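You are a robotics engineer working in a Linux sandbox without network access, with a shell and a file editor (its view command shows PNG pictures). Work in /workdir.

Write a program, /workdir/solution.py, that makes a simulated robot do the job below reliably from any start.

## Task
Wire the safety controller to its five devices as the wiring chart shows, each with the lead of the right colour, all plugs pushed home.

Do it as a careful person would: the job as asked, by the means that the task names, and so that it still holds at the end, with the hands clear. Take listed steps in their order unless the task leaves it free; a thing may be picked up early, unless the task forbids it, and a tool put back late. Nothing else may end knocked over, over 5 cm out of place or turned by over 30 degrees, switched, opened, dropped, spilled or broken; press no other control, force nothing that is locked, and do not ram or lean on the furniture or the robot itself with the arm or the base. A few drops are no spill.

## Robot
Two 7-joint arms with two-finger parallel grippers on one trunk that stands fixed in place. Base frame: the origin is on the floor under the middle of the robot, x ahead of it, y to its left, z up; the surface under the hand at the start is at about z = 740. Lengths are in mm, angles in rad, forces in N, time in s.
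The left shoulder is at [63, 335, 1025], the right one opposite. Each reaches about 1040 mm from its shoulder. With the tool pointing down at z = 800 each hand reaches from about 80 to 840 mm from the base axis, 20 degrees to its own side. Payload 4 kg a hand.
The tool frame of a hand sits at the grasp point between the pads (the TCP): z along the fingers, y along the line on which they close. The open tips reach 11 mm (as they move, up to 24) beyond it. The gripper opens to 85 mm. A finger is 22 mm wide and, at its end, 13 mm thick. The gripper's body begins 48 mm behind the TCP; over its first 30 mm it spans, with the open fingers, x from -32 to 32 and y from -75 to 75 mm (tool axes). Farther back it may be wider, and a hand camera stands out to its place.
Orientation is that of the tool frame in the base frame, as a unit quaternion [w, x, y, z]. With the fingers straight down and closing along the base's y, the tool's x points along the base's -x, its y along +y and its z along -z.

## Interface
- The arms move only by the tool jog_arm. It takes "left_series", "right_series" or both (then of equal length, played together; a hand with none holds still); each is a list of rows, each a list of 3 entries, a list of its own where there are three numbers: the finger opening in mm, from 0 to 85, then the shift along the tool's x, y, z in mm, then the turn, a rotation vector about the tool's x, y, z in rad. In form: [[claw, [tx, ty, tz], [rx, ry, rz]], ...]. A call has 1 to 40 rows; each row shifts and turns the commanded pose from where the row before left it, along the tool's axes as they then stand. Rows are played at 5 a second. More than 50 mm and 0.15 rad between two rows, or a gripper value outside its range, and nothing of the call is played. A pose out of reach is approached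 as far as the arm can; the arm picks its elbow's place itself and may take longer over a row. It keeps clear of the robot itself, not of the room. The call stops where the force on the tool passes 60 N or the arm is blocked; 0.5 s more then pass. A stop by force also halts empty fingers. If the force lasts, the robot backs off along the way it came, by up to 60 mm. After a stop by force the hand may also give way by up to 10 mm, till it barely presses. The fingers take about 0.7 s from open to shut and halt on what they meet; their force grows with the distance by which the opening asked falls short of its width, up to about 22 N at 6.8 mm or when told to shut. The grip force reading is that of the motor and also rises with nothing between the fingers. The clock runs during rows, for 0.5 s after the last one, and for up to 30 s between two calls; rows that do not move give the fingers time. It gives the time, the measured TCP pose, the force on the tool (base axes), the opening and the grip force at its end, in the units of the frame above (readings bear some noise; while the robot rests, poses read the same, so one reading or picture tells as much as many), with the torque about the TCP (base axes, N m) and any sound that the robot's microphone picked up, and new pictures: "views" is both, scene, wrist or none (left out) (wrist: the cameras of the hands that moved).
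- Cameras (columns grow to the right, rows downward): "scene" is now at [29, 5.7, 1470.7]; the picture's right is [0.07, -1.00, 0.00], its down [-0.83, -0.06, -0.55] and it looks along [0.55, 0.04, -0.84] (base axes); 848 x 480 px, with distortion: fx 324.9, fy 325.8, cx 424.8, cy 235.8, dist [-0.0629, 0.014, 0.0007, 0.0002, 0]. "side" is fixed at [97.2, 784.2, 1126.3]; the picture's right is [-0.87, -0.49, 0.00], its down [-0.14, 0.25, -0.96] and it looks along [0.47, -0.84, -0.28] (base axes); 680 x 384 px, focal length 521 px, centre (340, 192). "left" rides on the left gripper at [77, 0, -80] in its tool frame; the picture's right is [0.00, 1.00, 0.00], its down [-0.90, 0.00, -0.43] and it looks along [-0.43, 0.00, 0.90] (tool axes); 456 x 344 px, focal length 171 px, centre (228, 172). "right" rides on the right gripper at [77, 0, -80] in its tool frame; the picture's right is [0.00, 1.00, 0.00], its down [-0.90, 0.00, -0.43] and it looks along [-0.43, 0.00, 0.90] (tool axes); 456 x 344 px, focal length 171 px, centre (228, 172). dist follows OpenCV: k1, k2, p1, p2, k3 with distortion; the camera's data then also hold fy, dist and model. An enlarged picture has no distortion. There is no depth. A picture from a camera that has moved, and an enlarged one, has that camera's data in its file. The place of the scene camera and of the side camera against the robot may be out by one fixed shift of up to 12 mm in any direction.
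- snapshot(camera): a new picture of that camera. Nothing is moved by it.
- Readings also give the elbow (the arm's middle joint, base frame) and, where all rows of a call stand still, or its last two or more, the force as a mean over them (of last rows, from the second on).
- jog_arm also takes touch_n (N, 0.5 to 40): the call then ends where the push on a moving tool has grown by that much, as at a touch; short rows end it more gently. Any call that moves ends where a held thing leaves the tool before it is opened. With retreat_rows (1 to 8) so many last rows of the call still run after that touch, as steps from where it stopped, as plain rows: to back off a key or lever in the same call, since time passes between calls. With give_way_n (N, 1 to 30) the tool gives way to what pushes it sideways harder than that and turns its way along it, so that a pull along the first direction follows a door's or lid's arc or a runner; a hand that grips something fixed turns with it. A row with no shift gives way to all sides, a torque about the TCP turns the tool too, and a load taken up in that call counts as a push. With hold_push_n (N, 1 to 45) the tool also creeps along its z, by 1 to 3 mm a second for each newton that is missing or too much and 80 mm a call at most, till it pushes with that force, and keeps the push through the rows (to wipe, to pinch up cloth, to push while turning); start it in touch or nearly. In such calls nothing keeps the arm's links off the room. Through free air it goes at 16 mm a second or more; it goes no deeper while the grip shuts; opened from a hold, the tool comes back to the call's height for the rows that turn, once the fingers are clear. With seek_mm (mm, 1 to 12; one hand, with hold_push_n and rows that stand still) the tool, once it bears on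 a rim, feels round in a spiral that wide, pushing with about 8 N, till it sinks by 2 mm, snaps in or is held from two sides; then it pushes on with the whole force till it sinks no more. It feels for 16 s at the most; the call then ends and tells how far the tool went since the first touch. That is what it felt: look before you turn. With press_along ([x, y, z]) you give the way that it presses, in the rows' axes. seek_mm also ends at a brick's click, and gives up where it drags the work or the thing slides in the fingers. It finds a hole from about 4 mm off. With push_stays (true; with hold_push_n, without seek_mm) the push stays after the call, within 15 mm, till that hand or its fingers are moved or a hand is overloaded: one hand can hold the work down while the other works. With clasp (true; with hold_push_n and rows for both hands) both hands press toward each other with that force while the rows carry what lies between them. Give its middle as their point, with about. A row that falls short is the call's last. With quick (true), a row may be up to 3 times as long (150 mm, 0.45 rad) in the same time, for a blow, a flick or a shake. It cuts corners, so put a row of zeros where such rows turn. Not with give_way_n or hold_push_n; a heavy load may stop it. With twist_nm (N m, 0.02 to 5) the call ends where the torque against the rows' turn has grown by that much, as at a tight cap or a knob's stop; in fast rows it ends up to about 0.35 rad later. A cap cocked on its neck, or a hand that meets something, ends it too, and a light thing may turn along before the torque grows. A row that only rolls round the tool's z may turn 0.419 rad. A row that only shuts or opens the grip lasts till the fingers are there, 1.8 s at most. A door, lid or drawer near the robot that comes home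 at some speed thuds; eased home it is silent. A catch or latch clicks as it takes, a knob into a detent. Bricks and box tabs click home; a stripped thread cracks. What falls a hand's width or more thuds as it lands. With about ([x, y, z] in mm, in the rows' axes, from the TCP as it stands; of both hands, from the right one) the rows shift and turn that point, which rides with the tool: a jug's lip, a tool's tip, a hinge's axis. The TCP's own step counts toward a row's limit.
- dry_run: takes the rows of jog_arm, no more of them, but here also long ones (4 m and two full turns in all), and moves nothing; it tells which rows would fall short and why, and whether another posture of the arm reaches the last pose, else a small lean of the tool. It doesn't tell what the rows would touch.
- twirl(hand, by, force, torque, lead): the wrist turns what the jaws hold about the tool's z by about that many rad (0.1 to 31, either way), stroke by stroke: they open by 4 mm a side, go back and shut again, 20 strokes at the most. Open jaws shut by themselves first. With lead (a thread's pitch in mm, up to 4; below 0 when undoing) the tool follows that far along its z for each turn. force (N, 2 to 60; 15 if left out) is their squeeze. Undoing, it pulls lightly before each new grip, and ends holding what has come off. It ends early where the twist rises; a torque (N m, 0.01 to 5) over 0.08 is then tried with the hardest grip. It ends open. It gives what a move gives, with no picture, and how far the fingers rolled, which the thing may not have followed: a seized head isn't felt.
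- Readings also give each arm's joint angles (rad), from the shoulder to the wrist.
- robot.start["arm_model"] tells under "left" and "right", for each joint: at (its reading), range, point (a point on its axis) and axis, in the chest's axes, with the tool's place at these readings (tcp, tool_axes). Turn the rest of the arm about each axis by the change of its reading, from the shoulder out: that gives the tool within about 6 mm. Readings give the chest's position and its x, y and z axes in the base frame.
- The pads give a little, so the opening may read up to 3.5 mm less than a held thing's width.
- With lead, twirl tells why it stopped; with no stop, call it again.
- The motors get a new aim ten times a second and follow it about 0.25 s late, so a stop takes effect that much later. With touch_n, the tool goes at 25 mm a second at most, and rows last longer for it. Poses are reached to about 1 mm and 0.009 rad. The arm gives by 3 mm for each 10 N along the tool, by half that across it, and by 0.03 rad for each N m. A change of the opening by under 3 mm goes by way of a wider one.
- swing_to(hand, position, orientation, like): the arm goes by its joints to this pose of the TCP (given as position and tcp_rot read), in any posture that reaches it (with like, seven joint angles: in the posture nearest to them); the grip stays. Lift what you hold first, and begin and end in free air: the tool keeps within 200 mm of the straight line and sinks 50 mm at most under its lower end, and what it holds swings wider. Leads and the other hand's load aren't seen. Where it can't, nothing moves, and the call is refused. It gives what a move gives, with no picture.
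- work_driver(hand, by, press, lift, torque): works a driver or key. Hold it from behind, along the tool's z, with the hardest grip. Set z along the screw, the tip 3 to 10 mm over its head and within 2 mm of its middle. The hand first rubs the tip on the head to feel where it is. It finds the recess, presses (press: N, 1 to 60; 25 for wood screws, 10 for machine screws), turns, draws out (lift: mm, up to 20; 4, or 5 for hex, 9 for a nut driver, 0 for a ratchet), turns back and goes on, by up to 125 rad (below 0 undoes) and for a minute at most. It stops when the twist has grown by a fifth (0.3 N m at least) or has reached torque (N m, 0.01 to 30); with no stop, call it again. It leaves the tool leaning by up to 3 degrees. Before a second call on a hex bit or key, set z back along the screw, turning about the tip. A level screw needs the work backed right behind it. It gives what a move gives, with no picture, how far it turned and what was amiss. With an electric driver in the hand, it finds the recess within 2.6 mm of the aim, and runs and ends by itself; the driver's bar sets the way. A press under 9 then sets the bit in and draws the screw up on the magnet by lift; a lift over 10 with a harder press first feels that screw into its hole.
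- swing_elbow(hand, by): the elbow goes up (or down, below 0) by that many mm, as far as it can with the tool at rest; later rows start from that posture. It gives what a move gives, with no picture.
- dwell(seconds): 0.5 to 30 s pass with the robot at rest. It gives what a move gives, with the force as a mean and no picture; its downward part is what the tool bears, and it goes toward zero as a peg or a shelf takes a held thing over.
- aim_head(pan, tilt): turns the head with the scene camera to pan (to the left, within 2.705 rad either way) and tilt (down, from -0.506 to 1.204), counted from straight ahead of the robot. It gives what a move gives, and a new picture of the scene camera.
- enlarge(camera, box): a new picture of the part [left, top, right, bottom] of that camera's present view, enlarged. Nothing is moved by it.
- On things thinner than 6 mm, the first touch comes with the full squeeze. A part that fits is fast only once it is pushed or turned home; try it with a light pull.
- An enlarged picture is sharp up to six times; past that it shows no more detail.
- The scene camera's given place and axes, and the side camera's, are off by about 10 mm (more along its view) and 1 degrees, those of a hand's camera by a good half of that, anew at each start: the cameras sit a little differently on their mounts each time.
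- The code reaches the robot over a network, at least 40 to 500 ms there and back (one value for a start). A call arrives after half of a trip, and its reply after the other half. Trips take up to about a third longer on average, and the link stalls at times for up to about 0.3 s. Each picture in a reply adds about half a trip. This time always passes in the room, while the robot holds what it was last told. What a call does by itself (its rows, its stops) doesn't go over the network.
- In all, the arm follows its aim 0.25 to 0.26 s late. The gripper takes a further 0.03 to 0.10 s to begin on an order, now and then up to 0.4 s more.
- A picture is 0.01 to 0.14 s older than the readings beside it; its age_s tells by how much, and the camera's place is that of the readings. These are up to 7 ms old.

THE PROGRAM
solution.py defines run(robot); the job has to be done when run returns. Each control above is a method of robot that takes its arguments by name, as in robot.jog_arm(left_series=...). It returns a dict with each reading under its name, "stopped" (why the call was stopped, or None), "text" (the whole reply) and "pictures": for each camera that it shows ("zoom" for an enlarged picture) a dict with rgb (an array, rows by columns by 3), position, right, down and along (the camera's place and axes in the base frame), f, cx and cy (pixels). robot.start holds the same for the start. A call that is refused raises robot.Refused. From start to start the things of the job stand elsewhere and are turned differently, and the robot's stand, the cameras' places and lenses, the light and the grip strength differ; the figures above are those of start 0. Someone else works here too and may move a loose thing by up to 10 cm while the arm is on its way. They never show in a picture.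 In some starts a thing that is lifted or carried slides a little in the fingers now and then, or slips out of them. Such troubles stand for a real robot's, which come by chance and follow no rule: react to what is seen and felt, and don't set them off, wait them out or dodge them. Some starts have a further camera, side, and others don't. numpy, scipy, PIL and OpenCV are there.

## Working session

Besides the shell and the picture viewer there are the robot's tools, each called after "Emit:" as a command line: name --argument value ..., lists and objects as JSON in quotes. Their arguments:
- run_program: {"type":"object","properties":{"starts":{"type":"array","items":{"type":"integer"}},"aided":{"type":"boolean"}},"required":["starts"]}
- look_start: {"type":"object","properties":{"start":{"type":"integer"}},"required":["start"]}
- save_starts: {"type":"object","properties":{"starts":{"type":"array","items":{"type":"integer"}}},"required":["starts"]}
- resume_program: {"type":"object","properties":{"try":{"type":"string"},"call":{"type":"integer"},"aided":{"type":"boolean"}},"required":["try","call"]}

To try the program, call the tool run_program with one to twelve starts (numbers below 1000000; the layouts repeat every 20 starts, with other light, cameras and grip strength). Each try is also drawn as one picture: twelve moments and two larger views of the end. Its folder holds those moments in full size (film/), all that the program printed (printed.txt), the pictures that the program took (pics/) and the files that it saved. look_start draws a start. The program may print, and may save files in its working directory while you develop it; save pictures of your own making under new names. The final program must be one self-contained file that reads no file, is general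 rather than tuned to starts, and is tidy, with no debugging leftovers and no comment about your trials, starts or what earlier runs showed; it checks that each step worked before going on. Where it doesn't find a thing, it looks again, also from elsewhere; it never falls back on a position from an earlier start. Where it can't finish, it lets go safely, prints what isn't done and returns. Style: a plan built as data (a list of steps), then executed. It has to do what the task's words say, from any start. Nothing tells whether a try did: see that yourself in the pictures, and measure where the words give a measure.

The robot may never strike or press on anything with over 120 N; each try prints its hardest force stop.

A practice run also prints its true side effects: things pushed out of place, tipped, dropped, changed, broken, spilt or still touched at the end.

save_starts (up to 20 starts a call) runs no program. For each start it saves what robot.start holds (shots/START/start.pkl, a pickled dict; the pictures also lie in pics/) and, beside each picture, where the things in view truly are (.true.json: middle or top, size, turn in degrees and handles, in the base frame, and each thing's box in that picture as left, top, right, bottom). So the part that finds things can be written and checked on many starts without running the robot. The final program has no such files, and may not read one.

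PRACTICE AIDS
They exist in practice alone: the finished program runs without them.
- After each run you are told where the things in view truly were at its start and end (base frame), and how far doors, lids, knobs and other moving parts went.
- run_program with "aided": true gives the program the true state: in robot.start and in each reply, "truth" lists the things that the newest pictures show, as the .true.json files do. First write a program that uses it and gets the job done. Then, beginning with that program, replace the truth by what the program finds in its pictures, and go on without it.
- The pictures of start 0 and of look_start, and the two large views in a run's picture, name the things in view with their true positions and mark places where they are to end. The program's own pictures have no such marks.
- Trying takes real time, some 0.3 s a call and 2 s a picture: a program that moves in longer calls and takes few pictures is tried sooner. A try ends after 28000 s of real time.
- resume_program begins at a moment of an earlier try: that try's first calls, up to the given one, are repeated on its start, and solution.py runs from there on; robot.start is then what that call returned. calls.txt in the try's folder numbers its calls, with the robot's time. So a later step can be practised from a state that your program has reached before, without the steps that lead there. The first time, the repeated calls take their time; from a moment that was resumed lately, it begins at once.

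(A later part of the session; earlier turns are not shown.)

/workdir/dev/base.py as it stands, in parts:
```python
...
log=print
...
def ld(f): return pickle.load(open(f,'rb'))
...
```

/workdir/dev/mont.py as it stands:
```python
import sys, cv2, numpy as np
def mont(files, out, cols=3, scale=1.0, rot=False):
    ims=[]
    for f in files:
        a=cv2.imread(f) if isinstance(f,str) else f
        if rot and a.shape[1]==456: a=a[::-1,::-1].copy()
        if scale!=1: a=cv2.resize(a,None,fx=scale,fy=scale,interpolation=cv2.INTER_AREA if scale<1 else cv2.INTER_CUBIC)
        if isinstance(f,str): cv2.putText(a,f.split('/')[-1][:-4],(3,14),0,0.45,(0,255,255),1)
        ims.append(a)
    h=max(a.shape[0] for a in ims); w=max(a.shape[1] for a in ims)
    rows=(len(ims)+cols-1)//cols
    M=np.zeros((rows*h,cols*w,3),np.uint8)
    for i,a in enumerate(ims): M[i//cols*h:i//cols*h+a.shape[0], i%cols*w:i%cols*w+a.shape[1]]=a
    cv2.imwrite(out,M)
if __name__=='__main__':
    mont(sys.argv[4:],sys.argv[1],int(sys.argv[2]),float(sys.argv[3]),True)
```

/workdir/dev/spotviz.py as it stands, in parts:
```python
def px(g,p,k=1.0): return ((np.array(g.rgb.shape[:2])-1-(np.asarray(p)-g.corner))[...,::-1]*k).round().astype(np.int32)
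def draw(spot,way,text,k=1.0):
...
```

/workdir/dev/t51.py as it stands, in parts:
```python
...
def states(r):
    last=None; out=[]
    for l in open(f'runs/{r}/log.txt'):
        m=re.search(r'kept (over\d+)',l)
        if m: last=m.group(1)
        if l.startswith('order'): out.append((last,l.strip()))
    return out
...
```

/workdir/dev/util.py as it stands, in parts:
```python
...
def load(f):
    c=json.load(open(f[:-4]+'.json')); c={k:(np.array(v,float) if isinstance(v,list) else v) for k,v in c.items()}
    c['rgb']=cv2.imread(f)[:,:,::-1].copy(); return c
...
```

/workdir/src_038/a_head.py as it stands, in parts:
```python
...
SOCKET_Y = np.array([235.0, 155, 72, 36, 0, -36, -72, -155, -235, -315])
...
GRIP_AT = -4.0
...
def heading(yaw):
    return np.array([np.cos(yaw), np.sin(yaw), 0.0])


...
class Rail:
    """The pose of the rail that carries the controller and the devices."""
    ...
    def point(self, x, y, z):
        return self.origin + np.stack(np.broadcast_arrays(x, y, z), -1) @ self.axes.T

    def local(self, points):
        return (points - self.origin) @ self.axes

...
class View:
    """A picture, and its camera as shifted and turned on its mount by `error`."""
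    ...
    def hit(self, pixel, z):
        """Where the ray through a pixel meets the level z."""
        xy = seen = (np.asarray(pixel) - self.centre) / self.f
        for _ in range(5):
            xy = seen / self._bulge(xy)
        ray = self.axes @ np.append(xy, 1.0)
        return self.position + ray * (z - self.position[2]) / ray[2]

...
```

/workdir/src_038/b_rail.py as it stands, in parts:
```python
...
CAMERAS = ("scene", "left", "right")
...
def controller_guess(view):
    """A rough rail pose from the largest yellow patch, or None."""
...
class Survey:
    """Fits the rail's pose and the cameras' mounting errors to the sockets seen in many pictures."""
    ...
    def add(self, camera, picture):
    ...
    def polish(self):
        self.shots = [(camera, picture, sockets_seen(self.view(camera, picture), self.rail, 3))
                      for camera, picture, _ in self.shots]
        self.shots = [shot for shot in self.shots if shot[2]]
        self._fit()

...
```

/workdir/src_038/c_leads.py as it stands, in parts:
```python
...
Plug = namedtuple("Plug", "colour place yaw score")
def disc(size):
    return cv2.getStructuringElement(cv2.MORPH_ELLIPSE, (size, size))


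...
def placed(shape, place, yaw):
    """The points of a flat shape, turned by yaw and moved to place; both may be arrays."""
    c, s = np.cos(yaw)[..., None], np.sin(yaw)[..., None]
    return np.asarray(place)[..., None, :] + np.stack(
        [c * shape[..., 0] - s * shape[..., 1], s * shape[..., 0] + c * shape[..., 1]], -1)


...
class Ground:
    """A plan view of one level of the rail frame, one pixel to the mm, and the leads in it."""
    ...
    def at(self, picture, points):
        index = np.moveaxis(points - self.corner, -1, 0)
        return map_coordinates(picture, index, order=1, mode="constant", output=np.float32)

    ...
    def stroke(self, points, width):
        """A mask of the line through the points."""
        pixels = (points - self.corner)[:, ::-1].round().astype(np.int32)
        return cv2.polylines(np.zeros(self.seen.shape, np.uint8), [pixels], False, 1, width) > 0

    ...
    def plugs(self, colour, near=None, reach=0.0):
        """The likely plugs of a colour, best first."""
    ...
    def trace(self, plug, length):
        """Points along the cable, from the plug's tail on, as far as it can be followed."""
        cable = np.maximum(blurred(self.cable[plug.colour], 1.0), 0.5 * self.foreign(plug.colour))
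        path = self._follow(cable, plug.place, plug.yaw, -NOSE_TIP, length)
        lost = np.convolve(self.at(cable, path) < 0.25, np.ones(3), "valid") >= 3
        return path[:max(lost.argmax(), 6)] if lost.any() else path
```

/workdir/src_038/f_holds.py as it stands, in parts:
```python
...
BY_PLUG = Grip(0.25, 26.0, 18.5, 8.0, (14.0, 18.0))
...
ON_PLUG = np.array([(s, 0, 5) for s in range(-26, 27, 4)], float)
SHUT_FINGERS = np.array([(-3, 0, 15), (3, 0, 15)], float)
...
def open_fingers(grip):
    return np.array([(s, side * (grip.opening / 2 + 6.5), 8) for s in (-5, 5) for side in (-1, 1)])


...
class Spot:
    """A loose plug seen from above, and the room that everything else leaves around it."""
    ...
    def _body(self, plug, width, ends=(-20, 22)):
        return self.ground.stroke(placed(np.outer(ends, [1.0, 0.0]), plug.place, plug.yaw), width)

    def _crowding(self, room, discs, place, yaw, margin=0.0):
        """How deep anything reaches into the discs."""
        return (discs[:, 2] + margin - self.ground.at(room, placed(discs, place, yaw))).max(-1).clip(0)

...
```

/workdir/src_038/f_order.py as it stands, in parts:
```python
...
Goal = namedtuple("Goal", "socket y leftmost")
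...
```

View /workdir/runs/039_start415/pics/249_zoom.png

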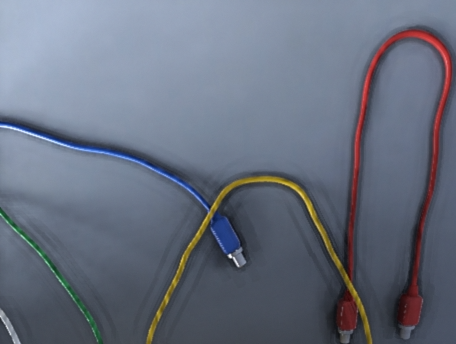

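View /workdir/runs/039_start415/film/11_586s.png

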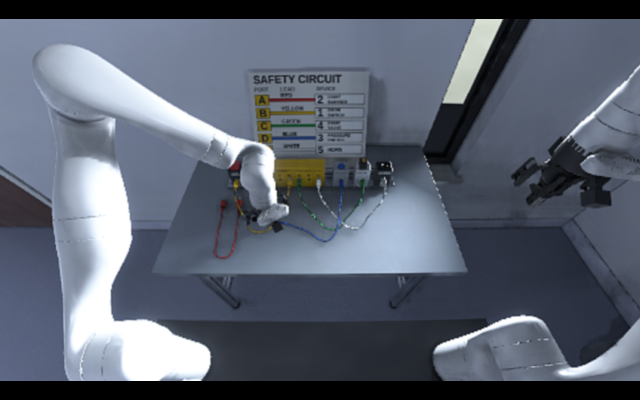

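```bash
cd /workdir && cat dev/base.py dev/devlog.py dev/util.py; ls dev | tr '\n' ' '; grep -l "closed to" runs/*/printed.txt | wc -l; grep -h "closed to" runs/*/printed.txt | grep -o "closed to [0-9.-]*" | awk '{print $3}' | sort -n | tr '\n' ' '
```

```text
import sys, pickle, glob, time
sys.path.insert(0,'/workdir/dev')
from mont import mont
log=print
for f in ('a_head','b_rail','c_leads','d_chart','e_hand','f_holds','f_order'):
    exec(open(f'/workdir/src/{f}.py').read())
np.set_printoptions(suppress=True, precision=1, linewidth=200)
def ld(f): return pickle.load(open(f,'rb'))
def bgr(a): return np.ascontiguousarray(a[:,:,::-1])


import pickle
np.set_printoptions(suppress=True, precision=1, linewidth=200)
LOG = open('log.txt', 'w')
COUNT = [0]
def log(*a):
    print(*a, file=LOG, flush=True)
def keep(name, thing):
    if name != 'survey':
        COUNT[0] += 1; name = f'{name}{COUNT[0]:03d}'; log('  kept', name)
    pickle.dump(thing, open(name + '.pkl', 'wb'))
import json, cv2, numpy as np
def load(f):
    c=json.load(open(f[:-4]+'.json')); c={k:(np.array(v,float) if isinstance(v,list) else v) for k,v in c.items()}
    c['rgb']=cv2.imread(f)[:,:,::-1].copy(); return c
def ray(c,u,v):
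    d=c['along']+c['right']*(u-c['cx'])/c['f']+c['down']*(v-c['cy'])/c.get('fy',c['f']); return d/np.linalg.norm(d)
def tri(obs):
    A=np.zeros((3,3)); b=np.zeros(3)
    for c,u,v in obs:
        d=ray(c,u,v); M=np.eye(3)-np.outer(d,d); A+=M; b+=M@c['position']
    return np.linalg.solve(A,b)
def onplane(c,u,v,ax,val):
    d=ray(c,u,v); return c['position']+d*(val-c['position'][ax])/d[ax]
aided.py aided2.py base.py data.py devlog.py exp1.py exp10.py exp2.py exp3.py exp4.py exp5.py exp6.py exp7.py exp8.py exp9.py find0.py first.py lg.sh mont.py nv.py ov.py s206.pkl sm.sh sortcache.pkl spotviz.py t1.py t10.py t11.py t12.py t13.py t14.py t15.py t16.py t17.py t18.py t19.py t2.py t20.py t21.py t22.py t23.py t24.py t25.py t26.py t27.py t28.py t3.py t30.py t31.py t32.py t33.py t34.py t35.py t36.py t37.py t38.py t39.py t4.py t40.py t41.py t42.py t5.py t50.py t51.py t52.py t53.py t54.py t55.py t56.py t57.py t58.py t59.py t6.py t7.py t8.py t9.py thr.pkl unused.py util.py wh.pkl wide.py x.py 36
0.0 0.0 0.0 0.0 0.0 0.0 0.0 0.0 0.0 0.0 0.0 0.0 0.0 0.0 0.0 0.0 0.0 0.0 0.0 0.0 0.0 0.0 0.0 0.0 0.0 0.0 0.0 0.0 0.0 0.0 0.0 0.0 0.0 0.0 0.0 0.0 0.0 0.0 0.0 0.0 0.0 0.0 0.0 0.0 0.0 0.0 0.0 0.0 0.1 0.1 0.1 0.1 0.1 0.1 0.1 0.1 0.1 0.1 0.1 0.1 0.2 0.2 0.2 0.3 0.3 0.3 0.3 0.3 0.9 0.9 1.4 1.5 2.8 2.8 4.2 5.0 15.2 18.9 20.7 22.1 22.2 22.3 22.5 23.0 24.4 31.5 61.2 
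```

```bash
cd /workdir && ls runs/039_start415/pics | tr '\n' ' ' | sed 's/[0-9]*_[a-z]*.json //g'; cat dev/spotviz.py; cat dev/exp10.py; cat runs/039_start415/pics/249_zoom.json
```

```text
000_left.png 000_right.png 000_scene.png 000_side.png 006_scene.png 007_zoom.png 008_left.png 010_left.png 012_left.png 013_left.png 015_left.png 019_right.png 020_right.png 022_right.png 023_right.png 025_right.png 029_zoom.png 030_zoom.png 031_zoom.png 032_zoom.png 033_zoom.png 035_zoom.png 036_right.png 037_zoom.png 056_zoom.png 057_zoom.png 058_right.png 060_zoom.png 078_zoom.png 079_zoom.png 080_zoom.png 081_zoom.png 082_zoom.png 083_left.png 085_zoom.png 104_zoom.png 105_zoom.png 106_right.png 107_zoom.png 126_zoom.png 127_zoom.png 128_left.png 129_zoom.png 148_zoom.png 149_zoom.png 150_right.png 151_zoom.png 169_zoom.png 170_zoom.png 171_right.png 173_zoom.png 190_zoom.png 191_zoom.png 192_right.png 194_zoom.png 211_zoom.png 212_zoom.png 213_left.png 214_zoom.png 227_left.png 228_zoom.png 246_zoom.png 247_zoom.png 248_left.png 249_zoom.png def px(g,p,k=1.0): return ((np.array(g.rgb.shape[:2])-1-(np.asarray(p)-g.corner))[...,::-1]*k).round().astype(np.int32)
def draw(spot,way,text,k=1.0):
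    g=spot.ground; im=cv2.resize(bgr(np.clip(g.rgb,0,255).astype(np.uint8)[::-1,::-1]),None,fx=k,fy=k)
    box=np.array([[-19,8],[28,4],[28,-4],[-19,-8.]]); fing=np.array([[-11,13],[11,13],[11,-13],[-11,-13.]])
    cv2.polylines(im,[px(g,placed(box,spot.plug.place,spot.plug.yaw),k)],True,(255,0,255),1)
    for q in px(g,spot.cable,k)[::2]: cv2.circle(im,tuple(q),1,(0,0,0),-1)
    if way is not None:
        cv2.polylines(im,[px(g,placed(fing,way.hold.place,way.hold.yaw),k)],True,(0,0,0),1)
        if way.end is not way.hold:
            cv2.polylines(im,[px(g,placed(fing,way.end.place,way.end.yaw),k)],True,(255,255,0),1)
            cv2.polylines(im,[px(g,placed(box,way.plug_place,spot.plug.yaw+way.end.yaw-way.hold.yaw),k)],True,(255,255,0),1)
        text+=f' {"SC"[way.carries]}{way.side[0]} {way.cost:.1f} h{way.hold.cost:.1f} g{way.hold.gap}'
    cv2.putText(im,text,(2,im.shape[0]-4),0,0.36,(0,255,255),1)
    return im


_run = run
def run(robot):
    v = int(robot.start['pictures']['scene']['rgb'][::7, ::7].astype(int).sum()) % 4
    log('order aside variant', v)
    def aside(self):
        by = {lead.colour: lead for lead in self.leads}
        return {by['green']: -395.0} if v < 2 else {} if v == 2 else {by['white']: -395.0}
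    Sorting.aside = aside
    if v == 3:
        order = Sorting.order
        Sorting.order = lambda self: sorted(order(self), key=lambda lead: lead.colour != 'white')
    print('variant', v)
    _run(robot)
{"position": [433.5, 184.5, 1034.6], "right": [-0.0014, 1.0, 0.0014], "down": [0.9012, 0.0007, 0.4333], "along": [0.4333, 0.0019, -0.9012], "f": 320.5, "cx": 223.3, "cy": 322.8, "age_s": 0.034}
```

```bash
cd /workdir && grep -h -A6 "  wider" runs/03[0-7]*/log.txt runs/02[5-9]*/log.txt 2>/dev/null | cut -c1-150 | head -120; grep -h "  wider" runs/*/log.txt | wc -l;  grep -h "  down" runs/*/log.txt | wc -l
```

```text
  wider [ 0.9 -0.7 12. ]
      left t 404.6 p [483.4 184.4 786.2] F [-0.2, 1.1, -0.6] w 26.0 None [] 
      left t 406.2 p [483.5 184.1 786.2] F [-0.1, 1.0, -0.1] w 40.0 None [] 
      left t 407.9 p [484.4 184.1 768. ] F [1.2, -0.2, 1.6] w 40.0 None [] 5
  down [0.1 1.1 1.1]
      left t 409.8 p [484.  184.5 767.6] F [0.3, 0.3, -0.7] w 16.2 None [] 
      left t 411.7 p [504.  193.6 775. ] F [-0.3, 0.2, -0.5] w 16.2 None [] 4
--
  wider [ 0.7 -0.2 10.7]
      right t 818.3 p [ 531.4 -458.   784.9] F [-0.6, 0.6, -0.9] w 25.6 None [] 
      right t 819.9 p [ 531.5 -458.   784.8] F [-0.4, 1.2, 0.0] w 39.8 None [] 
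      right t 821.3 p [ 531.3 -458.1  780.2] F [-0.8, -0.2, 1.1] w 39.8 stopped in row 4 (right hand): the force on the tool changed by as much as was
  down [-0.5 -0.5  9.3]
  trouble a finger landed on something
      right t 823.3 p [ 531.5 -458.3  781.6] F [-0.2, -0.2, 2.6] w 26.5 None [] 
--
  wider [0.4 0.2 8.3]
      right t 850.2 p [ 478.5 -420.9  774.6] F [0.1, 0.7, 1.3] w 15.9 None [] 
      right t 851.8 p [ 478.6 -420.8  774.8] F [0.1, 0.5, -0.3] w 29.7 None [] 
      right t 853.2 p [ 479.  -420.6  770.4] F [-0.3, -0.2, 2.4] w 29.7 stopped in row 4 (right hand): the force on the tool changed by as much as was
  down [-0.1  0.5  7. ]
      right t 855.1 p [ 478.6 -421.9  771.3] F [0.1, -1.7, 3.5] w 0.3 None [] 
  trouble the fingers closed to 0.3 mm
--
  wider [0.3 0.6 6. ]
      right t 883.4 p [ 499.1 -430.7  784.7] F [0.4, 0.4, 0.4] w 26.1 None [] 
      right t 885.0 p [ 499.1 -430.7  784.8] F [-1.2, 0.2, 0.3] w 39.6 None [] 
      right t 886.5 p [ 499.2 -430.9  776.7] F [-0.8, 1.1, 1.0] w 39.6 stopped in row 4 (right hand): the force on the tool changed by as much as was 
  down [-0.2 -0.7  5.8]
  trouble a finger landed on something
      right t 888.1 p [ 499.1 -430.9  776.8] F [0.5, -0.4, 0.5] w 26.1 None [] 
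--
  wider [-0.2 -0.   4.8]
      right t 1068.1 p [ 532.2 -332.7  775.5] F [-0.4, 0.3, 0.8] w 15.8 None [] 
      right t 1069.8 p [ 532.3 -332.7  775.5] F [0.5, 0.0, -0.2] w 30.0 None [] 
      right t 1071.5 p [ 532.6 -333.4  767.4] F [0.7, -0.1, 1.8] w 30.0 stopped in row 4 (right hand): the force on the tool changed by as much as was
  down [-0.4  0.3  4. ]
      right t 1073.3 p [ 532.7 -333.7  767.7] F [-0.6, 1.9, 2.3] w 1.4 None [] 
  trouble the fingers closed to 1.4 mm
--
  wider [ 0.7  0.2 16.1]
      right t 1103.2 p [ 531.7 -472.2  782.8] F [0.6, 0.5, -0.4] w 20.0 None [] 
      right t 1104.8 p [ 531.7 -472.2  782.9] F [0.6, 0.3, 0.6] w 34.0 None [] 
      right t 1106.2 p [ 532.1 -472.5  779.2] F [0.4, -0.1, 1.2] w 34.0 stopped in row 3 (right hand): the force on the tool changed by as much as was
  down [-0.7  0.2 14.8]
  trouble a finger landed on something
      right t 1107.8 p [ 531.5 -472.6  780.1] F [-1.2, -0.9, 1.7] w 26.5 None [] 
--
  wider [0.1 0.2 4.7]
      right t 1135.9 p [ 532.2 -315.2  775.9] F [-0.4, -0.3, -0.3] w 16.0 None [] 
      right t 1137.6 p [ 532.3 -315.2  775.9] F [-0.5, -0.3, 0.1] w 30.0 None [] 
      right t 1139.2 p [ 533.1 -314.6  767.5] F [0.3, -0.6, 2.1] w 30.0 stopped in row 4 (right hand): the force on the tool changed by as much as was
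  down [ 0.5 -0.3  4.1]
      right t 1141.0 p [ 531.9 -314.7  768. ] F [-1.2, -0.1, 3.0] w 0.0 None [] 
  trouble the fingers closed to 0.0 mm
--
  wider [-0.4 -0.1  8.4]
      left t 399.0 p [484.1 181.2 785.7] F [0.1, 0.8, 0.8] w 26.0 None [] 
      left t 400.6 p [482.9 181.1 785.5] F [-0.3, -0.2, 0.3] w 39.9 None [] 
      left t 402.1 p [483.8 180.5 771.9] F [0.2, 0.2, 1.8] w 39.9 None [] 5
  down [ 0.6 -0.6 -0.3]
      left t 404.1 p [484.4 180.  776.7] F [-0.9, -1.1, 12.1] w 0.0 None [] 
  trouble the fingers closed to 0.0 mm
--
  wider [-0.3 -0.4  4.1]
      left t 1240.2 p [583.1 -97.6 776.7] F [0.6, 0.0, 0.7] w 16.0 None [] 
      left t 1241.9 p [583.  -97.7 776.7] F [-1.7, 0.2, -0.5] w 30.2 None [] 
      left t 1243.4 p [583.2 -98.  764.4] F [-1.4, -1.3, -0.8] w 30.2 None [] 5
  down [-0.5  0.4  0.1]
      left t 1245.4 p [583.2 -98.2 764.6] F [0.5, 0.0, 1.0] w 2.7 None [] 
      left t 1248.6 p [532.9 -78.  773.5] F [0.9, 0.2, 0.1] w 2.7 None [] 4
--
  wider [ 1.7 -0.2  3.8]
      left t 1354.4 p [546.5 -81.1 777. ] F [0.7, -0.9, 0.8] w 16.0 None [] 
      left t 1356.1 p [546.5 -81.1 777. ] F [0.0, 0.0, -0.2] w 29.6 None [] 
      left t 1357.9 p [546.  -80.9 767.4] F [-0.7, -0.2, 1.8] w 29.9 stopped in row 4 (left hand): the force on the tool changed by as much as was ask
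  down [-0.9  0.8  3.1]
      left t 1359.9 p [545.8 -81.2 767.4] F [-0.2, -0.5, 2.8] w 0.0 None [] 
  trouble the fingers closed to 0.0 mm
--
  wider [ 0.3  0.2 11.3]
      left t 170.3 p [462.9  -8.2 786.3] F [-0.1, 1.0, 0.0] w 0.2 None [] 
      left t 171.9 p [462.9  -8.1 786.3] F [0.5, 1.3, -0.8] w 13.7 None [] 
      left t 173.2 p [461.4  -7.  778.2] F [-0.6, -1.4, -0.3] w 13.7 stopped in row 4 (left hand): the force on the tool changed by as much as was ask
  down [-1.1  1.8 11.9]
  FAILED mislay a finger landed on something
      left t 174.7 p [461.2  -7.2 778.4] F [-0.9, -0.6, -0.5] w 25.9 None [] 
--
  wider [-0.8 -1.3 14.3]
      left t 227.3 p [502.4 -16.6 783.8] F [0.4, 0.1, 0.1] w 20.1 None [] 
      left t 228.8 p [502.4 -16.5 783.8] F [-0.4, -0.3, -0.3] w 33.9 None [] 
      left t 230.0 p [503.6 -16.2 779.8] F [0.5, 0.1, 0.7] w 33.9 stopped in row 3 (left hand): the force on the tool changed by as much as was asked;
  down [ 0.4  1.3 14.4]
  trouble a finger landed on something
      left t 231.6 p [503.6 -16.6 780.2] F [-0.3, -0.1, 1.7] w 26.0 None [] 
--
  wider [-0.3  0.6  2.8]
      left t 259.5 p [ 381.6 -102.2  775.9] F [0.4, 0.4, 0.1] w 16.2 None [] 
      left t 261.1 p [ 381.5 -102.1  775. ] F [0.2, 0.2, -0.6] w 29.9 None [] 
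      left t 262.8 p [ 383.5 -102.   766.8] F [0.2, 0.6, 1.1] w 29.9 stopped in row 4 (left hand): the force on the tool changed by as much as was ask
  down [ 1.8 -1.2  2.4]
      left t 264.5 p [ 383.1 -102.   767.4] F [-2.0, -0.3, 2.0] w 3.2 None [] 
      left t 268.6 p [ 339.6 -170.   772. ] F [-1.2, 0.4, -0.6] w 3.2 None [] 4
--
  wider [-0.9 -1.5  3.3]
      right t 720.4 p [ 464.1 -194.6  785.4] F [0.5, -0.1, 0.1] w 0.0 None [] 
      right t 722.0 p [ 464.2 -194.6  785.4] F [0.5, 0.3, 0.2] w 14.1 None [] 
      right t 723.5 p [ 462.3 -195.5  766.3] F [-0.2, 0.1, 1.5] w 14.1 None [] 5
  down [ 0.1 -0.2 -0. ]
      right t 725.1 p [ 462.2 -195.1  766.1] F [-0.2, 0.6, 3.1] w 2.8 None [] 
  FAILED mislay the fingers closed to 2.8 mm
--
  wider [-2.4  0.3  3.5]
      left t 760.0 p [ 468.4 -152.2  776.1] F [-0.5, -0.2, 0.6] w 15.7 None [] 
      left t 761.6 p [ 468.3 -152.3  776.1] F [0.0, 0.5, 0.0] w 29.9 None [] 
      left t 763.1 p [ 468.2 -152.3  767.5] F [-0.8, 0.5, 1.3] w 29.9 stopped in row 4 (left hand): the force on the tool changed by as much as was as
  down [-0.7  0.4  3.1]
      left t 764.9 p [ 468.2 -151.3  767.6] F [0.7, 0.2, 1.6] w 0.3 None [] 
  trouble the fingers closed to 0.3 mm
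--
138
1921
```

```bash
cd /workdir && cat > dev/t60.py <<'E'
exec(open('/workdir/dev/base.py').read())
exec(open('/workdir/dev/spotviz.py').read())
from util import load
import os
D='runs/039_start415/pics/'
if os.path.exists('dev/s415.pkl'): pose,errors=ld('dev/s415.pkl')
else:
    sv=Survey(controller_guess(View(load(D+'006_scene.png')))); sv.add('scene',load(D+'007_zoom.png'))
    for f in '008_left 010_left 012_left 013_left 015_left 019_right 020_right 022_right 023_right 025_right'.split(): sv.add(f[4:],load(D+f+'.png'))
    sv.polish(); pose,errors=sv.rail.pose,sv.errors; pickle.dump((pose,errors),open('dev/s415.pkl','wb'))
rail=Rail(pose); print(pose)
view=View(load(D+'249_zoom.png'),errors[1])
place=rail.local(view.hit([227,237],rail.table+8))[:2]; print(place)
x,y=np.round(place); xs,ys=(x-165,min(x+85,10)),(y-150,y+150)
g=Ground([view],rail,xs,ys)
plug=g.plugs('blue',place,140.)[0]; print(plug, rail.point(*plug.place,0))
seated={0:'yellow',3:'yellow',4:'green',8:'green',6:'white',9:'white',7:'blue'}
spot=Spot(g,plug,rail,seated,[])
ways=spot.ways(Goal(5,SOCKET_Y[5],True),0)
for w in ways[:8]: print(round(w.cost,1),w.side,w.carries,w.hold.grip,w.hold.place,round(w.hold.yaw,2),w.hold.gap,round(w.hold.cost,1),w.end.place-w.hold.place)
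w=ways[0]; k=3.0
im=draw(spot,w,'',k)
for op,col in ((26,(255,255,255)),(40,(0,0,255))):
    for s in (-1,1):
        cv2.polylines(im,[px(g,placed(np.array([[-11,s*op/2],[11,s*op/2],[11,s*(op/2+13)],[-11,s*(op/2+13)]]),w.hold.place,w.hold.yaw),k)],True,col,1)
cv2.imwrite('v/s415.png',im)
E
python dev/t60.py; grep -l "left t 404.6 p \[483.4 184.4\|left t 399.0 p \[484.1 181.2" runs/*/log.txt
```

```text
[642.4  79.5 789.2  -0. ]
[-153.4  106.8]
Plug(colour='blue', place=array([-151.3,  106.9]), yaw=np.float64(0.5535987755982945), score=np.float64(0.8223836466499018)) [491.2 186.5 789.2]
3.1 left True Grip(pitch=0.25, opening=26.0, entry=18.5, lift=8.0, widths=(14.0, 18.0)) [-154.7  104.8] 0.55 6.5 1.5 [20. 20.]
3.1 right True Grip(pitch=0.25, opening=26.0, entry=18.5, lift=8.0, widths=(14.0, 18.0)) [-154.7  104.8] 0.55 6.5 1.5 [20. 20.]
4.4 left False Grip(pitch=0.25, opening=26.0, entry=18.5, lift=8.0, widths=(14.0, 18.0)) [-154.7  104.8] 0.55 6.5 1.5 [30. 40.]
4.4 right False Grip(pitch=0.25, opening=26.0, entry=18.5, lift=8.0, widths=(14.0, 18.0)) [-154.7  104.8] 0.55 6.5 1.5 [30. 40.]
5.3 left False Grip(pitch=0.05, opening=16.0, entry=11.0, lift=8.0, widths=(1.5, 7.5)) [-193.1   75. ] 0.93 0.5 1.3 [-90. -70.]
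5.3 right False Grip(pitch=0.05, opening=16.0, entry=11.0, lift=8.0, widths=(1.5, 7.5)) [-193.1   75. ] 0.93 0.5 1.3 [-90. -70.]
5.7 right False Grip(pitch=0.05, opening=16.0, entry=11.0, lift=8.0, widths=(1.5, 7.5)) [-193.1   75. ] -2.21 0.5 1.3 [-90. -70.]
5.8 left False Grip(pitch=0.05, opening=16.0, entry=11.0, lift=8.0, widths=(1.5, 7.5)) [-198.7   66.8] 1.02 0.5 1.6 [-90. -70.]
runs/030_start155/log.txt
runs/030_start175/log.txt
```

View /workdir/v/s415.png

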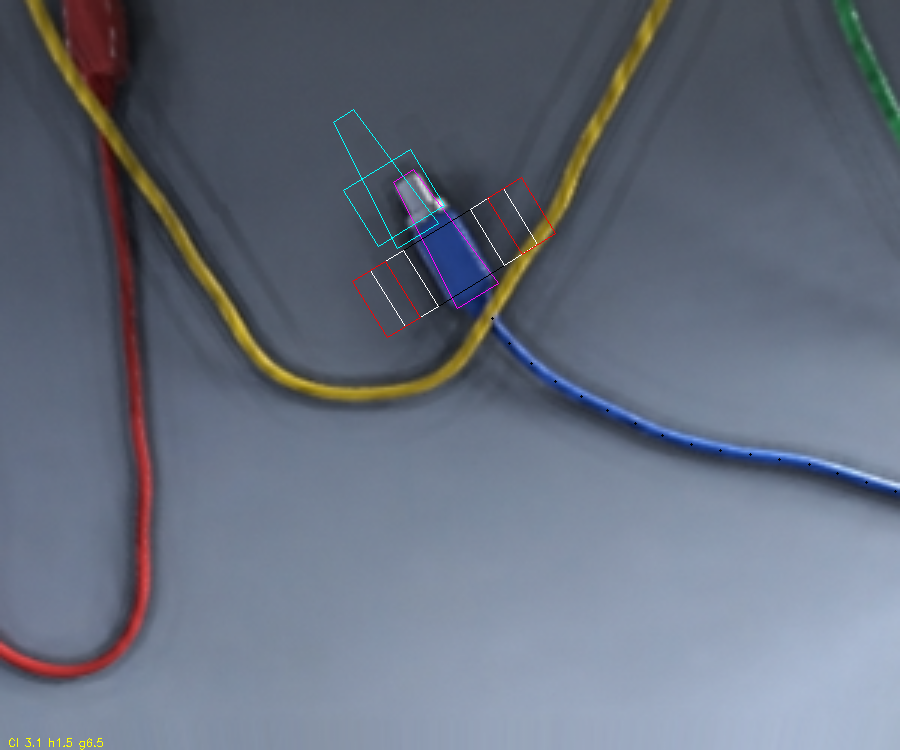

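```bash
cd /workdir && nproc && ls -d runs/02[7-9]* runs/03[0-7]* | wc -l && sed -n '/left t 39[0-9]/,/left t 425/p' runs/030_start175/log.txt | cut -c1-170 | head -40; grep -B12 "left t 404.6 p \[483.4" runs/030_start155/log.txt | cut -c1-170; cat dev/nv.py
```

```text
2
76
      left t 391.7 p [483.5 181.  848. ] F [-0.3, -0.2, -1.0] w 0.1 None [] 
      left t 394.9 p [483.3 181.5 784.7] F [0.3, -1.1, -0.4] w 0.1 None [] 5
      left t 396.7 p [483.2 181.6 784.7] F [-1.6, 0.6, 0.2] w 26.0 None [] 
      left t 398.1 p [482.8 181.  780.6] F [-1.2, -0.5, 0.6] w 26.0 stopped in row 3 (left hand): the force on the tool changed by as much as was asked; the commanded pos
  wider [-0.4 -0.1  8.4]
      left t 399.0 p [484.1 181.2 785.7] F [0.1, 0.8, 0.8] w 26.0 None [] 
      left t 400.6 p [482.9 181.1 785.5] F [-0.3, -0.2, 0.3] w 39.9 None [] 
      left t 402.1 p [483.8 180.5 771.9] F [0.2, 0.2, 1.8] w 39.9 None [] 5
  down [ 0.6 -0.6 -0.3]
      left t 404.1 p [484.4 180.  776.7] F [-0.9, -1.1, 12.1] w 0.0 None [] 
  trouble the fingers closed to 0.0 mm
      left t 406.4 p [484.9 180.2 776.6] F [-0.7, 0.3, 0.4] w 26.0 None [] 
      left t 412.3 p [459.3 166.4 882.6] F [0.1, -0.7, -0.1] w 26.0 None [] 3
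      left t 414.2 p [459.2 166.4 882.6] F [0.3, -0.4, -0.4] w 0.0 None [] 
      left t 416.8 p [ 329.1  459.6 1079.7] F [-0.4, -0.1, -0.3] w 0.0 None [] 
  kept over016
      left t 422.0 p [533.9 191.8 954.8] F [0.5, -0.2, 0.4] w 0.0 None [] 
  kept near017
  look left [-128.6  112.9] [(array([-128.5,  112.8]), np.float64(1.18), np.float64(0.92))]
  dry left every row is in reach
== blue 5 [-129.  113.] 1.18 Carry l 2.0 plug 1.5 h90 (array([10., 10.]), '0.00')
      left t 426.6 p [510.7 183.7 842.8] F [-0.3, -0.4, 0.1] w 0.0 None [] 
      left t 429.6 p [510.4 184.7 784.3] F [0.4, 0.3, 0.5] w 0.0 None [] 5
      left t 431.5 p [510.3 184.7 784.4] F [-0.1, -0.8, -0.5] w 26.0 None [] 
      left t 433.1 p [510.7 184.6 767.4] F [0.5, 0.9, 0.1] w 26.0 None [] 5
  down [0.3 0.4 0.2]
      left t 434.8 p [510.6 184.5 767.4] F [0.2, -0.1, 0.0] w 15.8 None [] 
      left t 436.3 p [520.3 194.7 775.3] F [0.0, -0.6, 1.3] w 15.8 None [] 4
      left t 446.7 p [595.9  44.1 839.4] F [-1.2, 1.3, 0.1] w 15.8 None [] 4
      left t 448.7 p [601.4  43.5 809.4] F [-0.3, 0.4, -0.4] w 15.8 None [] 8
      left t 452.8 p [618.4  43.9 809.9] F [-0.9, -0.4, -1.1] w 15.8 stopped in row 2 (left hand): it sank and bears again, or is held from two sides; the commanded pose 
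  depth [17.2  0.3  0.5] True
      left t 454.5 p [618.4  43.9 810. ] F [-2.0, 0.5, -0.3] w 15.8 None [] 
      left t 456.1 p [619.2  44.3 809.6] F [-0.5, 0.7, 0.3] w 21.8 None [] 
      left t 462.0 p [594.8  42.2 921.7] F [0.2, 0.0, -0.1] w 21.9 None [] 3
      left t 463.9 p [594.8  42.2 921.7] F [-0.2, 0.2, -0.3] w 0.0 None [] 
      left t 467.3 p [ 330.3  459.4 1079.5] F [-0.6, 0.1, 0.0] w 0.0 None [] 
  kept over018
      left t 474.1 p [ 473.9 -151.3  954.9] F [-0.4, 0.2, -0.5] w 0.0 None [] 
  kept near019
      left t 389.0 p [ 327.3  459.4 1081.3] F [-0.1, 0.2, 0.8] w 0.0 None [] 
  kept over014
      left t 393.9 p [511.8 187.3 953.5] F [0.0, 0.2, 1.1] w 0.0 None [] 
  kept near015
  look left [-150.1  106.9] [(array([-150.9,  107.6]), np.float64(0.55), np.float64(0.84))]
  dry left every row is in reach
== blue 5 [-151.  108.] 0.55 Carry l 1.5 plug 1.5 h90 (array([20., 10.]), '0.00')
      left t 397.4 p [482.9 184.  841.9] F [-0.3, -0.3, -0.9] w 0.0 None [] 
      left t 400.4 p [485.9 182.2 784.5] F [0.2, -0.8, -0.1] w 0.0 None [] 5
      left t 402.0 p [485.8 182.2 784.6] F [0.2, 0.0, -0.1] w 26.0 None [] 
      left t 403.5 p [485.2 182.3 778.9] F [-0.5, 0.0, 0.5] w 26.0 stopped in row 4 (left hand): the force on the tool changed by as much as was asked; the commanded pose
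  wider [ 0.9 -0.7 12. ]
      left t 404.6 p [483.4 184.4 786.2] F [-0.2, 1.1, -0.6] w 26.0 None [] 
# usage: nv.py RUN:n,n,n ... (near numbers; a-b ranges) -> v/a.png
exec(open('/workdir/dev/base.py').read()); exec(open('/workdir/dev/spotviz.py').read())
import os
SOCK=dict(white=(6, 9), red=(1, 2), blue=(5, 7), green=(4, 8), yellow=(0, 3))
def spot_of(r,n):
    s=ld(f'runs/{r}/survey.pkl'); rail=Rail(s['pose']); d=ld(f'runs/{r}/near{n:03d}.pkl')
    v=View(d['pic'],s['errors'][CAMERAS.index(d['side'])]); g=Ground([v],rail,d['xs'],d['ys'])
    ps=[p for p in g.plugs(d['colour'],d['place'],140.) if p.score>0.4 and p.place[0]<-10]
    if not ps: return g,None,d
    p=max(ps,key=lambda p:p.score-np.linalg.norm(p.place-d['place'])/120)
    return g,Spot(g,p,rail,d['seated'],d['failures']),d
if __name__=='__main__':
  ims=[]; T=[]; SH=int(os.environ.get('SH',0))
  for a in sys.argv[1:]:
    r,sel=a.split(':'); ns=[]
    for x in sel.split(','):
        lo,*hi=x.split('-'); ns+=list(range(int(lo),int(hi[0] if hi else lo)+1))
    for n in ns:
        if not os.path.exists(f'runs/{r}/near{n:03d}.pkl'): continue
        g,spot,d=spot_of(r,n)
        if spot is None: ims.append(bgr(np.clip(g.rgb,0,255).astype(np.uint8)[::-1,::-1])); continue
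        k=d.get('socket',[k for k in SOCK[d['colour']] if k not in d['seated']][0])
        t=time.process_time(); ways=spot.ways(Goal(k,SOCKET_Y[k],True),SH); T.append(time.process_time()-t)
        ims.append(draw(spot,min(ways,key=lambda w:w.cost) if ways else None,f'{r[9:]}/{n}',1.3))
  mont(ims,'v/a.png',4); print(np.round(T,1))
```

```bash
cd /workdir && cat > dev/t61.py <<'E'
exec(open('/workdir/dev/base.py').read())
import re, os
from multiprocessing import Pool
def items(r):
    L=open(f'{r}/log.txt').read().split('\n'); near=None; out=[]
    for i,l in enumerate(L):
        m=re.match(r'  kept near(\d+)',l)
        if m: near=int(m[1])
        m=re.match(r'== (\w+) (\w+) \[\s*(-?\d+)\.\s+(-?\d+)\.\] (\S+) (\w+) (\w) (\S+) plug (\S+)',l)
        if m and near:
            rest=[]
            for x in L[i+1:]:
                if x.startswith(('==','  kept')): break
                rest.append(x)
            t='\n'.join(rest); tr=re.search(r'trouble (.*)',t)
            out.append((r,near,m[1],np.array([float(m[3]),float(m[4])]),float(m[5]),m[6],float(m[8]),float(m[9]),'  wider' in t,tr[1] if tr else ''))
    return out
def work(r):
    try: s=ld(f'{r}/survey.pkl')
    except Exception: return []
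    rail=Rail(s['pose']); res=[]
    for it in items(r):
        d=ld(f'{r}/near{it[1]:03d}.pkl')
        if not d['seated']: res.append((*it,0.,0.,99.)); continue
        v=View(d['pic'],s['errors'][CAMERAS.index(d['side'])]); g=Ground([v],rail,d['xs'],d['ys'])
        plug=Plug(it[2],it[3],it[4],1.0)
        sp=Spot.__new__(Spot); sp.ground=g
        own=sp._body(plug,23)|g.stroke(g.trace(plug,190.),11)
        there={n:cv2.morphologyEx((sh>0.5).astype(np.uint8),cv2.MORPH_OPEN,disc(3))>0 for n,sh in g.cable.items()}
        there['white']&=~sp._body(plug,23); there[plug.colour]&=~own
        hanging=np.any([there[n]&(n in d['seated'].values()) for n in there],axis=0)
        room=cv2.distanceTransform((~hanging&g.seen).astype(np.uint8),cv2.DIST_L2,5)
        place=plug.place+GRIP_AT*heading(plug.yaw)[:2]
        res.append((*it,float(sp._crowding(room,open_fingers(BY_PLUG),place,plug.yaw)),float(sp._crowding(room,SHUT_FINGERS,place,plug.yaw)),float(g.at(room,placed(ON_PLUG[:,:2],plug.place,plug.yaw)).min())))
    return res
if __name__=='__main__':
    runs=[r for r in sorted(glob.glob('runs/0[23]*_start*')) if os.path.exists(r+'/log.txt') and r[5:8]>='021' and r[5:8] not in ('033','034','035')]
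    print(len(runs))
    with Pool(2) as p: R=sum(p.map(work,runs),[])
    pickle.dump(R,open('dev/padstats.pkl','wb')); print(len(R))
E
time python dev/t61.py
```

```text
92
1071
real	0m51.992s
user	1m31.568s
sys	0m2.012s
```

```bash
cd /workdir && cat > dev/t62.py <<'E'
import pickle, numpy as np, collections
R=pickle.load(open('dev/padstats.pkl','rb'))
def show(name,S):
    if not S: return
    bad=[s for s in S if s[9].startswith(('a finger','the fingers'))]
    print(f'{name:28s} n={len(S):4d} wider={sum(s[8] for s in S):3d} missed grip={len(bad):3d} other trouble={sum(bool(s[9]) for s in S)-len(bad):3d}')
for lo,hi in ((-1,0),(0,2),(2,4),(4,6),(6,7.9),(7.9,99)):
    S=[r for r in R if lo<r[10]<=hi]
    show(f'pads {lo}..{hi}',S)
    if lo>=0:
        show('    x>-110',[r for r in S if r[3][0]>-110]); show('    x<=-110',[r for r in S if r[3][0]<=-110])
        show('    on plug<4',[r for r in S if r[12]<4])
for r in R:
    if r[10]>0 and (r[8] or r[9]): print(r[0][5:],r[1],r[2],r[3],r[4],r[5],r[6],r[7],'W' if r[8] else '',r[9],*np.round(r[10:],1))
E
python dev/t62.py
```

```text
pads -1..0                   n= 977 wider= 21 missed grip= 19 other trouble= 17
pads 0..2                    n=  20 wider=  2 missed grip=  1 other trouble=  3
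    x>-110                   n=  19 wider=  2 missed grip=  1 other trouble=  3
    x<=-110                  n=   1 wider=  0 missed grip=  0 other trouble=  0
    on plug<4                n=  10 wider=  1 missed grip=  1 other trouble=  1
pads 2..4                    n=  25 wider=  6 missed grip=  6 other trouble=  2
    x>-110                   n=  13 wider=  0 missed grip=  2 other trouble=  0
    x<=-110                  n=  12 wider=  6 missed grip=  4 other trouble=  2
    on plug<4                n=   8 wider=  3 missed grip=  3 other trouble=  0
pads 4..6                    n=  11 wider=  3 missed grip=  3 other trouble=  3
    x>-110                   n=   6 wider=  0 missed grip=  0 other trouble=  2
    x<=-110                  n=   5 wider=  3 missed grip=  3 other trouble=  1
    on plug<4                n=   3 wider=  0 missed grip=  1 other trouble=  1
pads 6..7.9                  n=  13 wider=  7 missed grip=  5 other trouble=  2
    x>-110                   n=   5 wider=  2 missed grip=  2 other trouble=  0
    x<=-110                  n=   8 wider=  5 missed grip=  3 other trouble=  2
    on plug<4                n=   2 wider=  0 missed grip=  0 other trouble=  0
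pads 7.9..99                 n=  25 wider=  1 missed grip=  4 other trouble=  0
    x>-110                   n=  10 wider=  0 missed grip=  0 other trouble=  0
    x<=-110                  n=  15 wider=  1 missed grip=  4 other trouble=  0
    on plug<4                n=   5 wider=  0 missed grip=  3 other trouble=  0
021_start60 88 white [-130. -133.] -2.32 Shift 97.7 6.5  the fingers closed to 0.1 mm 8.0 15.0 0.0
021_start60 100 white [-130. -131.] -2.51 Shift 108.4 6.5  the fingers closed to 0.0 mm 8.0 11.8 0.0
021_start60 112 white [-133. -133.] -2.45 Shift 122.0 6.5  the fingers closed to 0.0 mm 8.0 15.0 0.0
021_start61 16 yellow [-88. -15.] -0.25 Carry 18.2 6.5  the fingers closed to 0.0 mm 1.6 7.9 3.5
021_start67 20 white [ -85. -198.] 0.54 Carry 2.9 6.5  the plug did not snap in 5.0 0.9 0.8
021_start75 20 yellow [ -86. -119.] -0.53 Carry 14.4 6.5  the fingers closed to 0.0 mm 3.4 4.8 4.9
021_start75 22 yellow [ -89. -151.] -0.6 Carry 13.8 6.5  the fingers closed to 0.0 mm 2.7 5.7 5.0
022_start66 69 yellow [-81.  20.] -0.52 Carry 4.0 6.5 W the plug did not snap in 0.4 0.0 13.6
022_start66 72 yellow [-117.   22.] -0.67 Carry 12.2 6.5 W the lead caught on something 6.3 5.0 4.7
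022_start80 39 white [ -85. -242.] -0.93 Carry 0.2 6.5  the plug did not snap in 4.8 0.0 8.4
024_start81 16 yellow [-89. -16.] -0.27 Carry 17.4 6.5 W  1.2 8.4 3.9
024_start85 18 yellow [-162.  -87.] -1.75 Carry 6.6 6.5 W the lead caught on something 3.9 0.3 5.6
027_start106 34 white [-148. -431.] -1.33 Carry 0.0 6.5 W a finger landed on something 7.7 0.0 16.2
027_start106 36 white [-154. -429.] -1.36 Carry 6.3 6.5 W the plug did not snap in 7.0 0.0 14.8
027_start106 38 white [-157. -415.] -1.54 Carry 18.4 6.5 W a finger landed on something 8.0 0.0 17.3
027_start106 40 white [-159. -427.] -1.57 Carry 15.1 6.5 W the plug did not snap in 5.5 0.0 15.0
027_start106 42 white [-157. -411.] -1.67 Carry 27.5 6.5 W a finger landed on something 6.7 0.0 20.4
027_start106 44 white [-158. -417.] -1.63 Carry 24.9 6.5 W a finger landed on something 4.7 0.0 19.2
027_start106 47 white [-192. -396.] -1.72 Carry 14.6 6.5 W a finger landed on something 3.4 0.0 24.1
027_start106 50 white [-185. -398.] -1.82 Carry 6.8 6.5 W a finger landed on something 7.1 0.0 17.1
027_start106 58 green [-102. -366.] -1.53 Carry 32.1 6.5 W a finger landed on something 6.1 2.3 6.2
027_start106 63 green [-190. -297.] -1.43 Carry 31.0 6.5 W a finger landed on something 4.4 2.1 6.3
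028_start125 18 yellow [-158.  -98.] -1.76 Carry 3.1 6.5  something is in the way at the socket 2.4 0.4 5.0
028_start135 27 yellow [-132. -134.] -0.69 Carry 27.4 6.5  the fingers closed to 4.2 mm 4.6 9.2 3.8
028_start135 56 yellow [-142. -135.] -1.41 Shift 25.2 6.5 W  3.8 2.4 10.9
030_start175 15 blue [-150.  107.] 0.55 Carry 3.1 6.5 W the fingers closed to 0.0 mm 4.0 0.5 0.0
036_start215 15 blue [-152.  108.] 0.56 Carry 2.0 6.5 W a finger landed on something 3.4 0.2 0.0
036_start226 26 yellow [-78. -31.] -0.56 Carry 16.9 6.5  something is in the way at the socket 0.9 7.0 7.8
036_start226 55 white [-107.  -94.] -1.13 Carry 12.8 6.5 W the fingers closed to 18.9 mm 6.5 5.4 6.2
036_start235 15 blue [-151.  108.] 0.56 Carry 2.6 6.5 W a finger landed on something 3.0 0.2 0.0
036_start306 23 yellow [-65. -37.] -0.56 Carry 22.7 6.5  something is in the way at the socket 0.3 9.4 3.3
```

```bash
cd /workdir && for r in runs/0[23]*_start*; do n=${r##*start}; if [ $((n%20)) = 15 ] && [ -f $r/log.txt ]; then echo "## $r $(tail -1 $r/calls.txt)"; grep "^order\|^== \|trouble\|wider" $r/log.txt | cut -c1-120 | grep -A3 "blue 5\|^order \['...\+red\|aside" | grep -v "^--\|== white\|== yellow\|== green\|== red" | head -12; fi; done
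```

```text
## runs/021_start75 337 915.3 s enlarge
order aside {'white': -395}
order ['b7', 'b5', 'r2', 'r1', 'y0', 'y3', 'g4', 'g8', 'w6', 'w9']
== blue 5 [-149.  102.] 1.07 Carry l 0.0 plug 1.5 h160 
## runs/024_start95 344 926.7 s enlarge
order aside {'white': -395}
order ['y0', 'y3', 'b7', 'b5', 'g4', 'g8', 'r2', 'r1', 'w6', 'w9']
== blue 5 [-152.  107.] 0.57 Carry l 1.3 plug 1.5 h90 (array([10., 20.]), '0.00')
  wider [ 0.5 -1.1 13.3]
## runs/025_start75 8 16.3 s enlarge
## runs/028_start135 552 1435.7 s enlarge
order aside {'white': -395}
order ['b7', 'b5', 'r2', 'r1', 'y0', 'y3', 'g4', 'g8', 'w6', 'w9']
== blue 5 [-152.   99.] 1.07 Carry l 0.0 plug 1.5 h160 
## runs/030_start155 311 839.5 s enlarge
order aside {'white': -395}
order ['y0', 'y3', 'b7', 'b5', 'g4', 'g8', 'r2', 'r1', 'w6', 'w9']
== blue 5 [-151.  108.] 0.55 Carry l 1.5 plug 1.5 h90 (array([20., 10.]), '0.00')
  wider [ 0.9 -0.7 12. ]
## runs/030_start175 326 863.0 s enlarge
order aside {'white': -395}
order ['y0', 'y3', 'b7', 'b5', 'g4', 'g8', 'r2', 'r1', 'w6', 'w9']
== blue 5 [-150.  107.] 0.55 Carry l 3.1 plug 6.5 h90 (array([20., 20.]), '0.00')
  wider [-0.4 -0.1  8.4]
  trouble the fingers closed to 0.0 mm
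== blue 5 [-129.  113.] 1.18 Carry l 2.0 plug 1.5 h90 (array([10., 10.]), '0.00')
## runs/036_start215 324 863.8 s enlarge
order aside {'white': -395}
order ['y0', 'y3', 'b7', 'b5', 'g4', 'g8', 'r2', 'r1', 'w6', 'w9']
== blue 5 [-152.  108.] 0.56 Carry l 2.0 plug 6.5 h90 (array([20., 20.]), '0.00')
  wider [-0.4 -0.3 10.1]
  trouble a finger landed on something
== blue 5 [-152.  108.] 1.35 Shift l 5.8 cable52 0.5  (array([-70., -90.]), '0.00')
== blue 5 [-221.   18.] 1.33 Carry l 0.0 plug 1.5 h160 
## runs/036_start235 326 928.0 s enlarge
order aside {'white': -395}
order ['y0', 'y3', 'b7', 'b5', 'g4', 'g8', 'r2', 'r1', 'w6', 'w9']
== blue 5 [-151.  108.] 0.56 Carry l 2.6 plug 6.5 h90 (array([20., 20.]), '0.00')
  wider [ 0.4 -0.2  8.8]
  trouble a finger landed on something
== blue 5 [-150.  110.] 1.33 Shift l 5.9 cable52 0.5  (array([-80., -90.]), '0.00')
== blue 5 [-229.   19.] 1.41 Carry l 0.0 plug 1.5 h160 
```

```bash
cd /workdir && cat > dev/t63.py <<'E'
# outcome of every non-rake thin hold, by kind
import glob,re,os,collections
C=collections.defaultdict(lambda:[0,0,0])
for r in sorted(glob.glob('runs/0[23]*_start*')):
    if not os.path.exists(r+'/log.txt') or r[5:8]<'024' or r[5:8] in ('033','034','035'): continue
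    L=open(r+'/log.txt').read().split('\n')
    for i,l in enumerate(L):
        m=re.match(r'== \w+ \w+ \[.*?\] \S+ (\w+) \w (\S+) ([a-z]+)',l)
        if m:
            rest=[]
            for x in L[i+1:]:
                if x.startswith(('==','  kept')): break
                rest.append(x)
            t='\n'.join(rest); k=(m[1],m[3],'cheap' if float(m[2])<10 else 'dear')
            C[k][0]+=1; C[k][1]+='wider' in t; C[k][2]+='trouble' in t
for k in sorted(C): print(k,C[k])
E
python dev/t63.py
```

```text
('Carry', 'plug', 'cheap') [769, 15, 21]
('Carry', 'plug', 'dear') [32, 19, 21]
('Shift', 'cable', 'cheap') [124, 10, 5]
('Shift', 'cable', 'dear') [145, 45, 28]
('Shift', 'nose', 'cheap') [17, 1, 1]
('Shift', 'nose', 'dear') [32, 16, 17]
('Shift', 'plug', 'cheap') [12, 0, 0]
('Shift', 'plug', 'dear') [4, 2, 2]
('Shift', 'rake', 'dear') [9, 0, 3]
```

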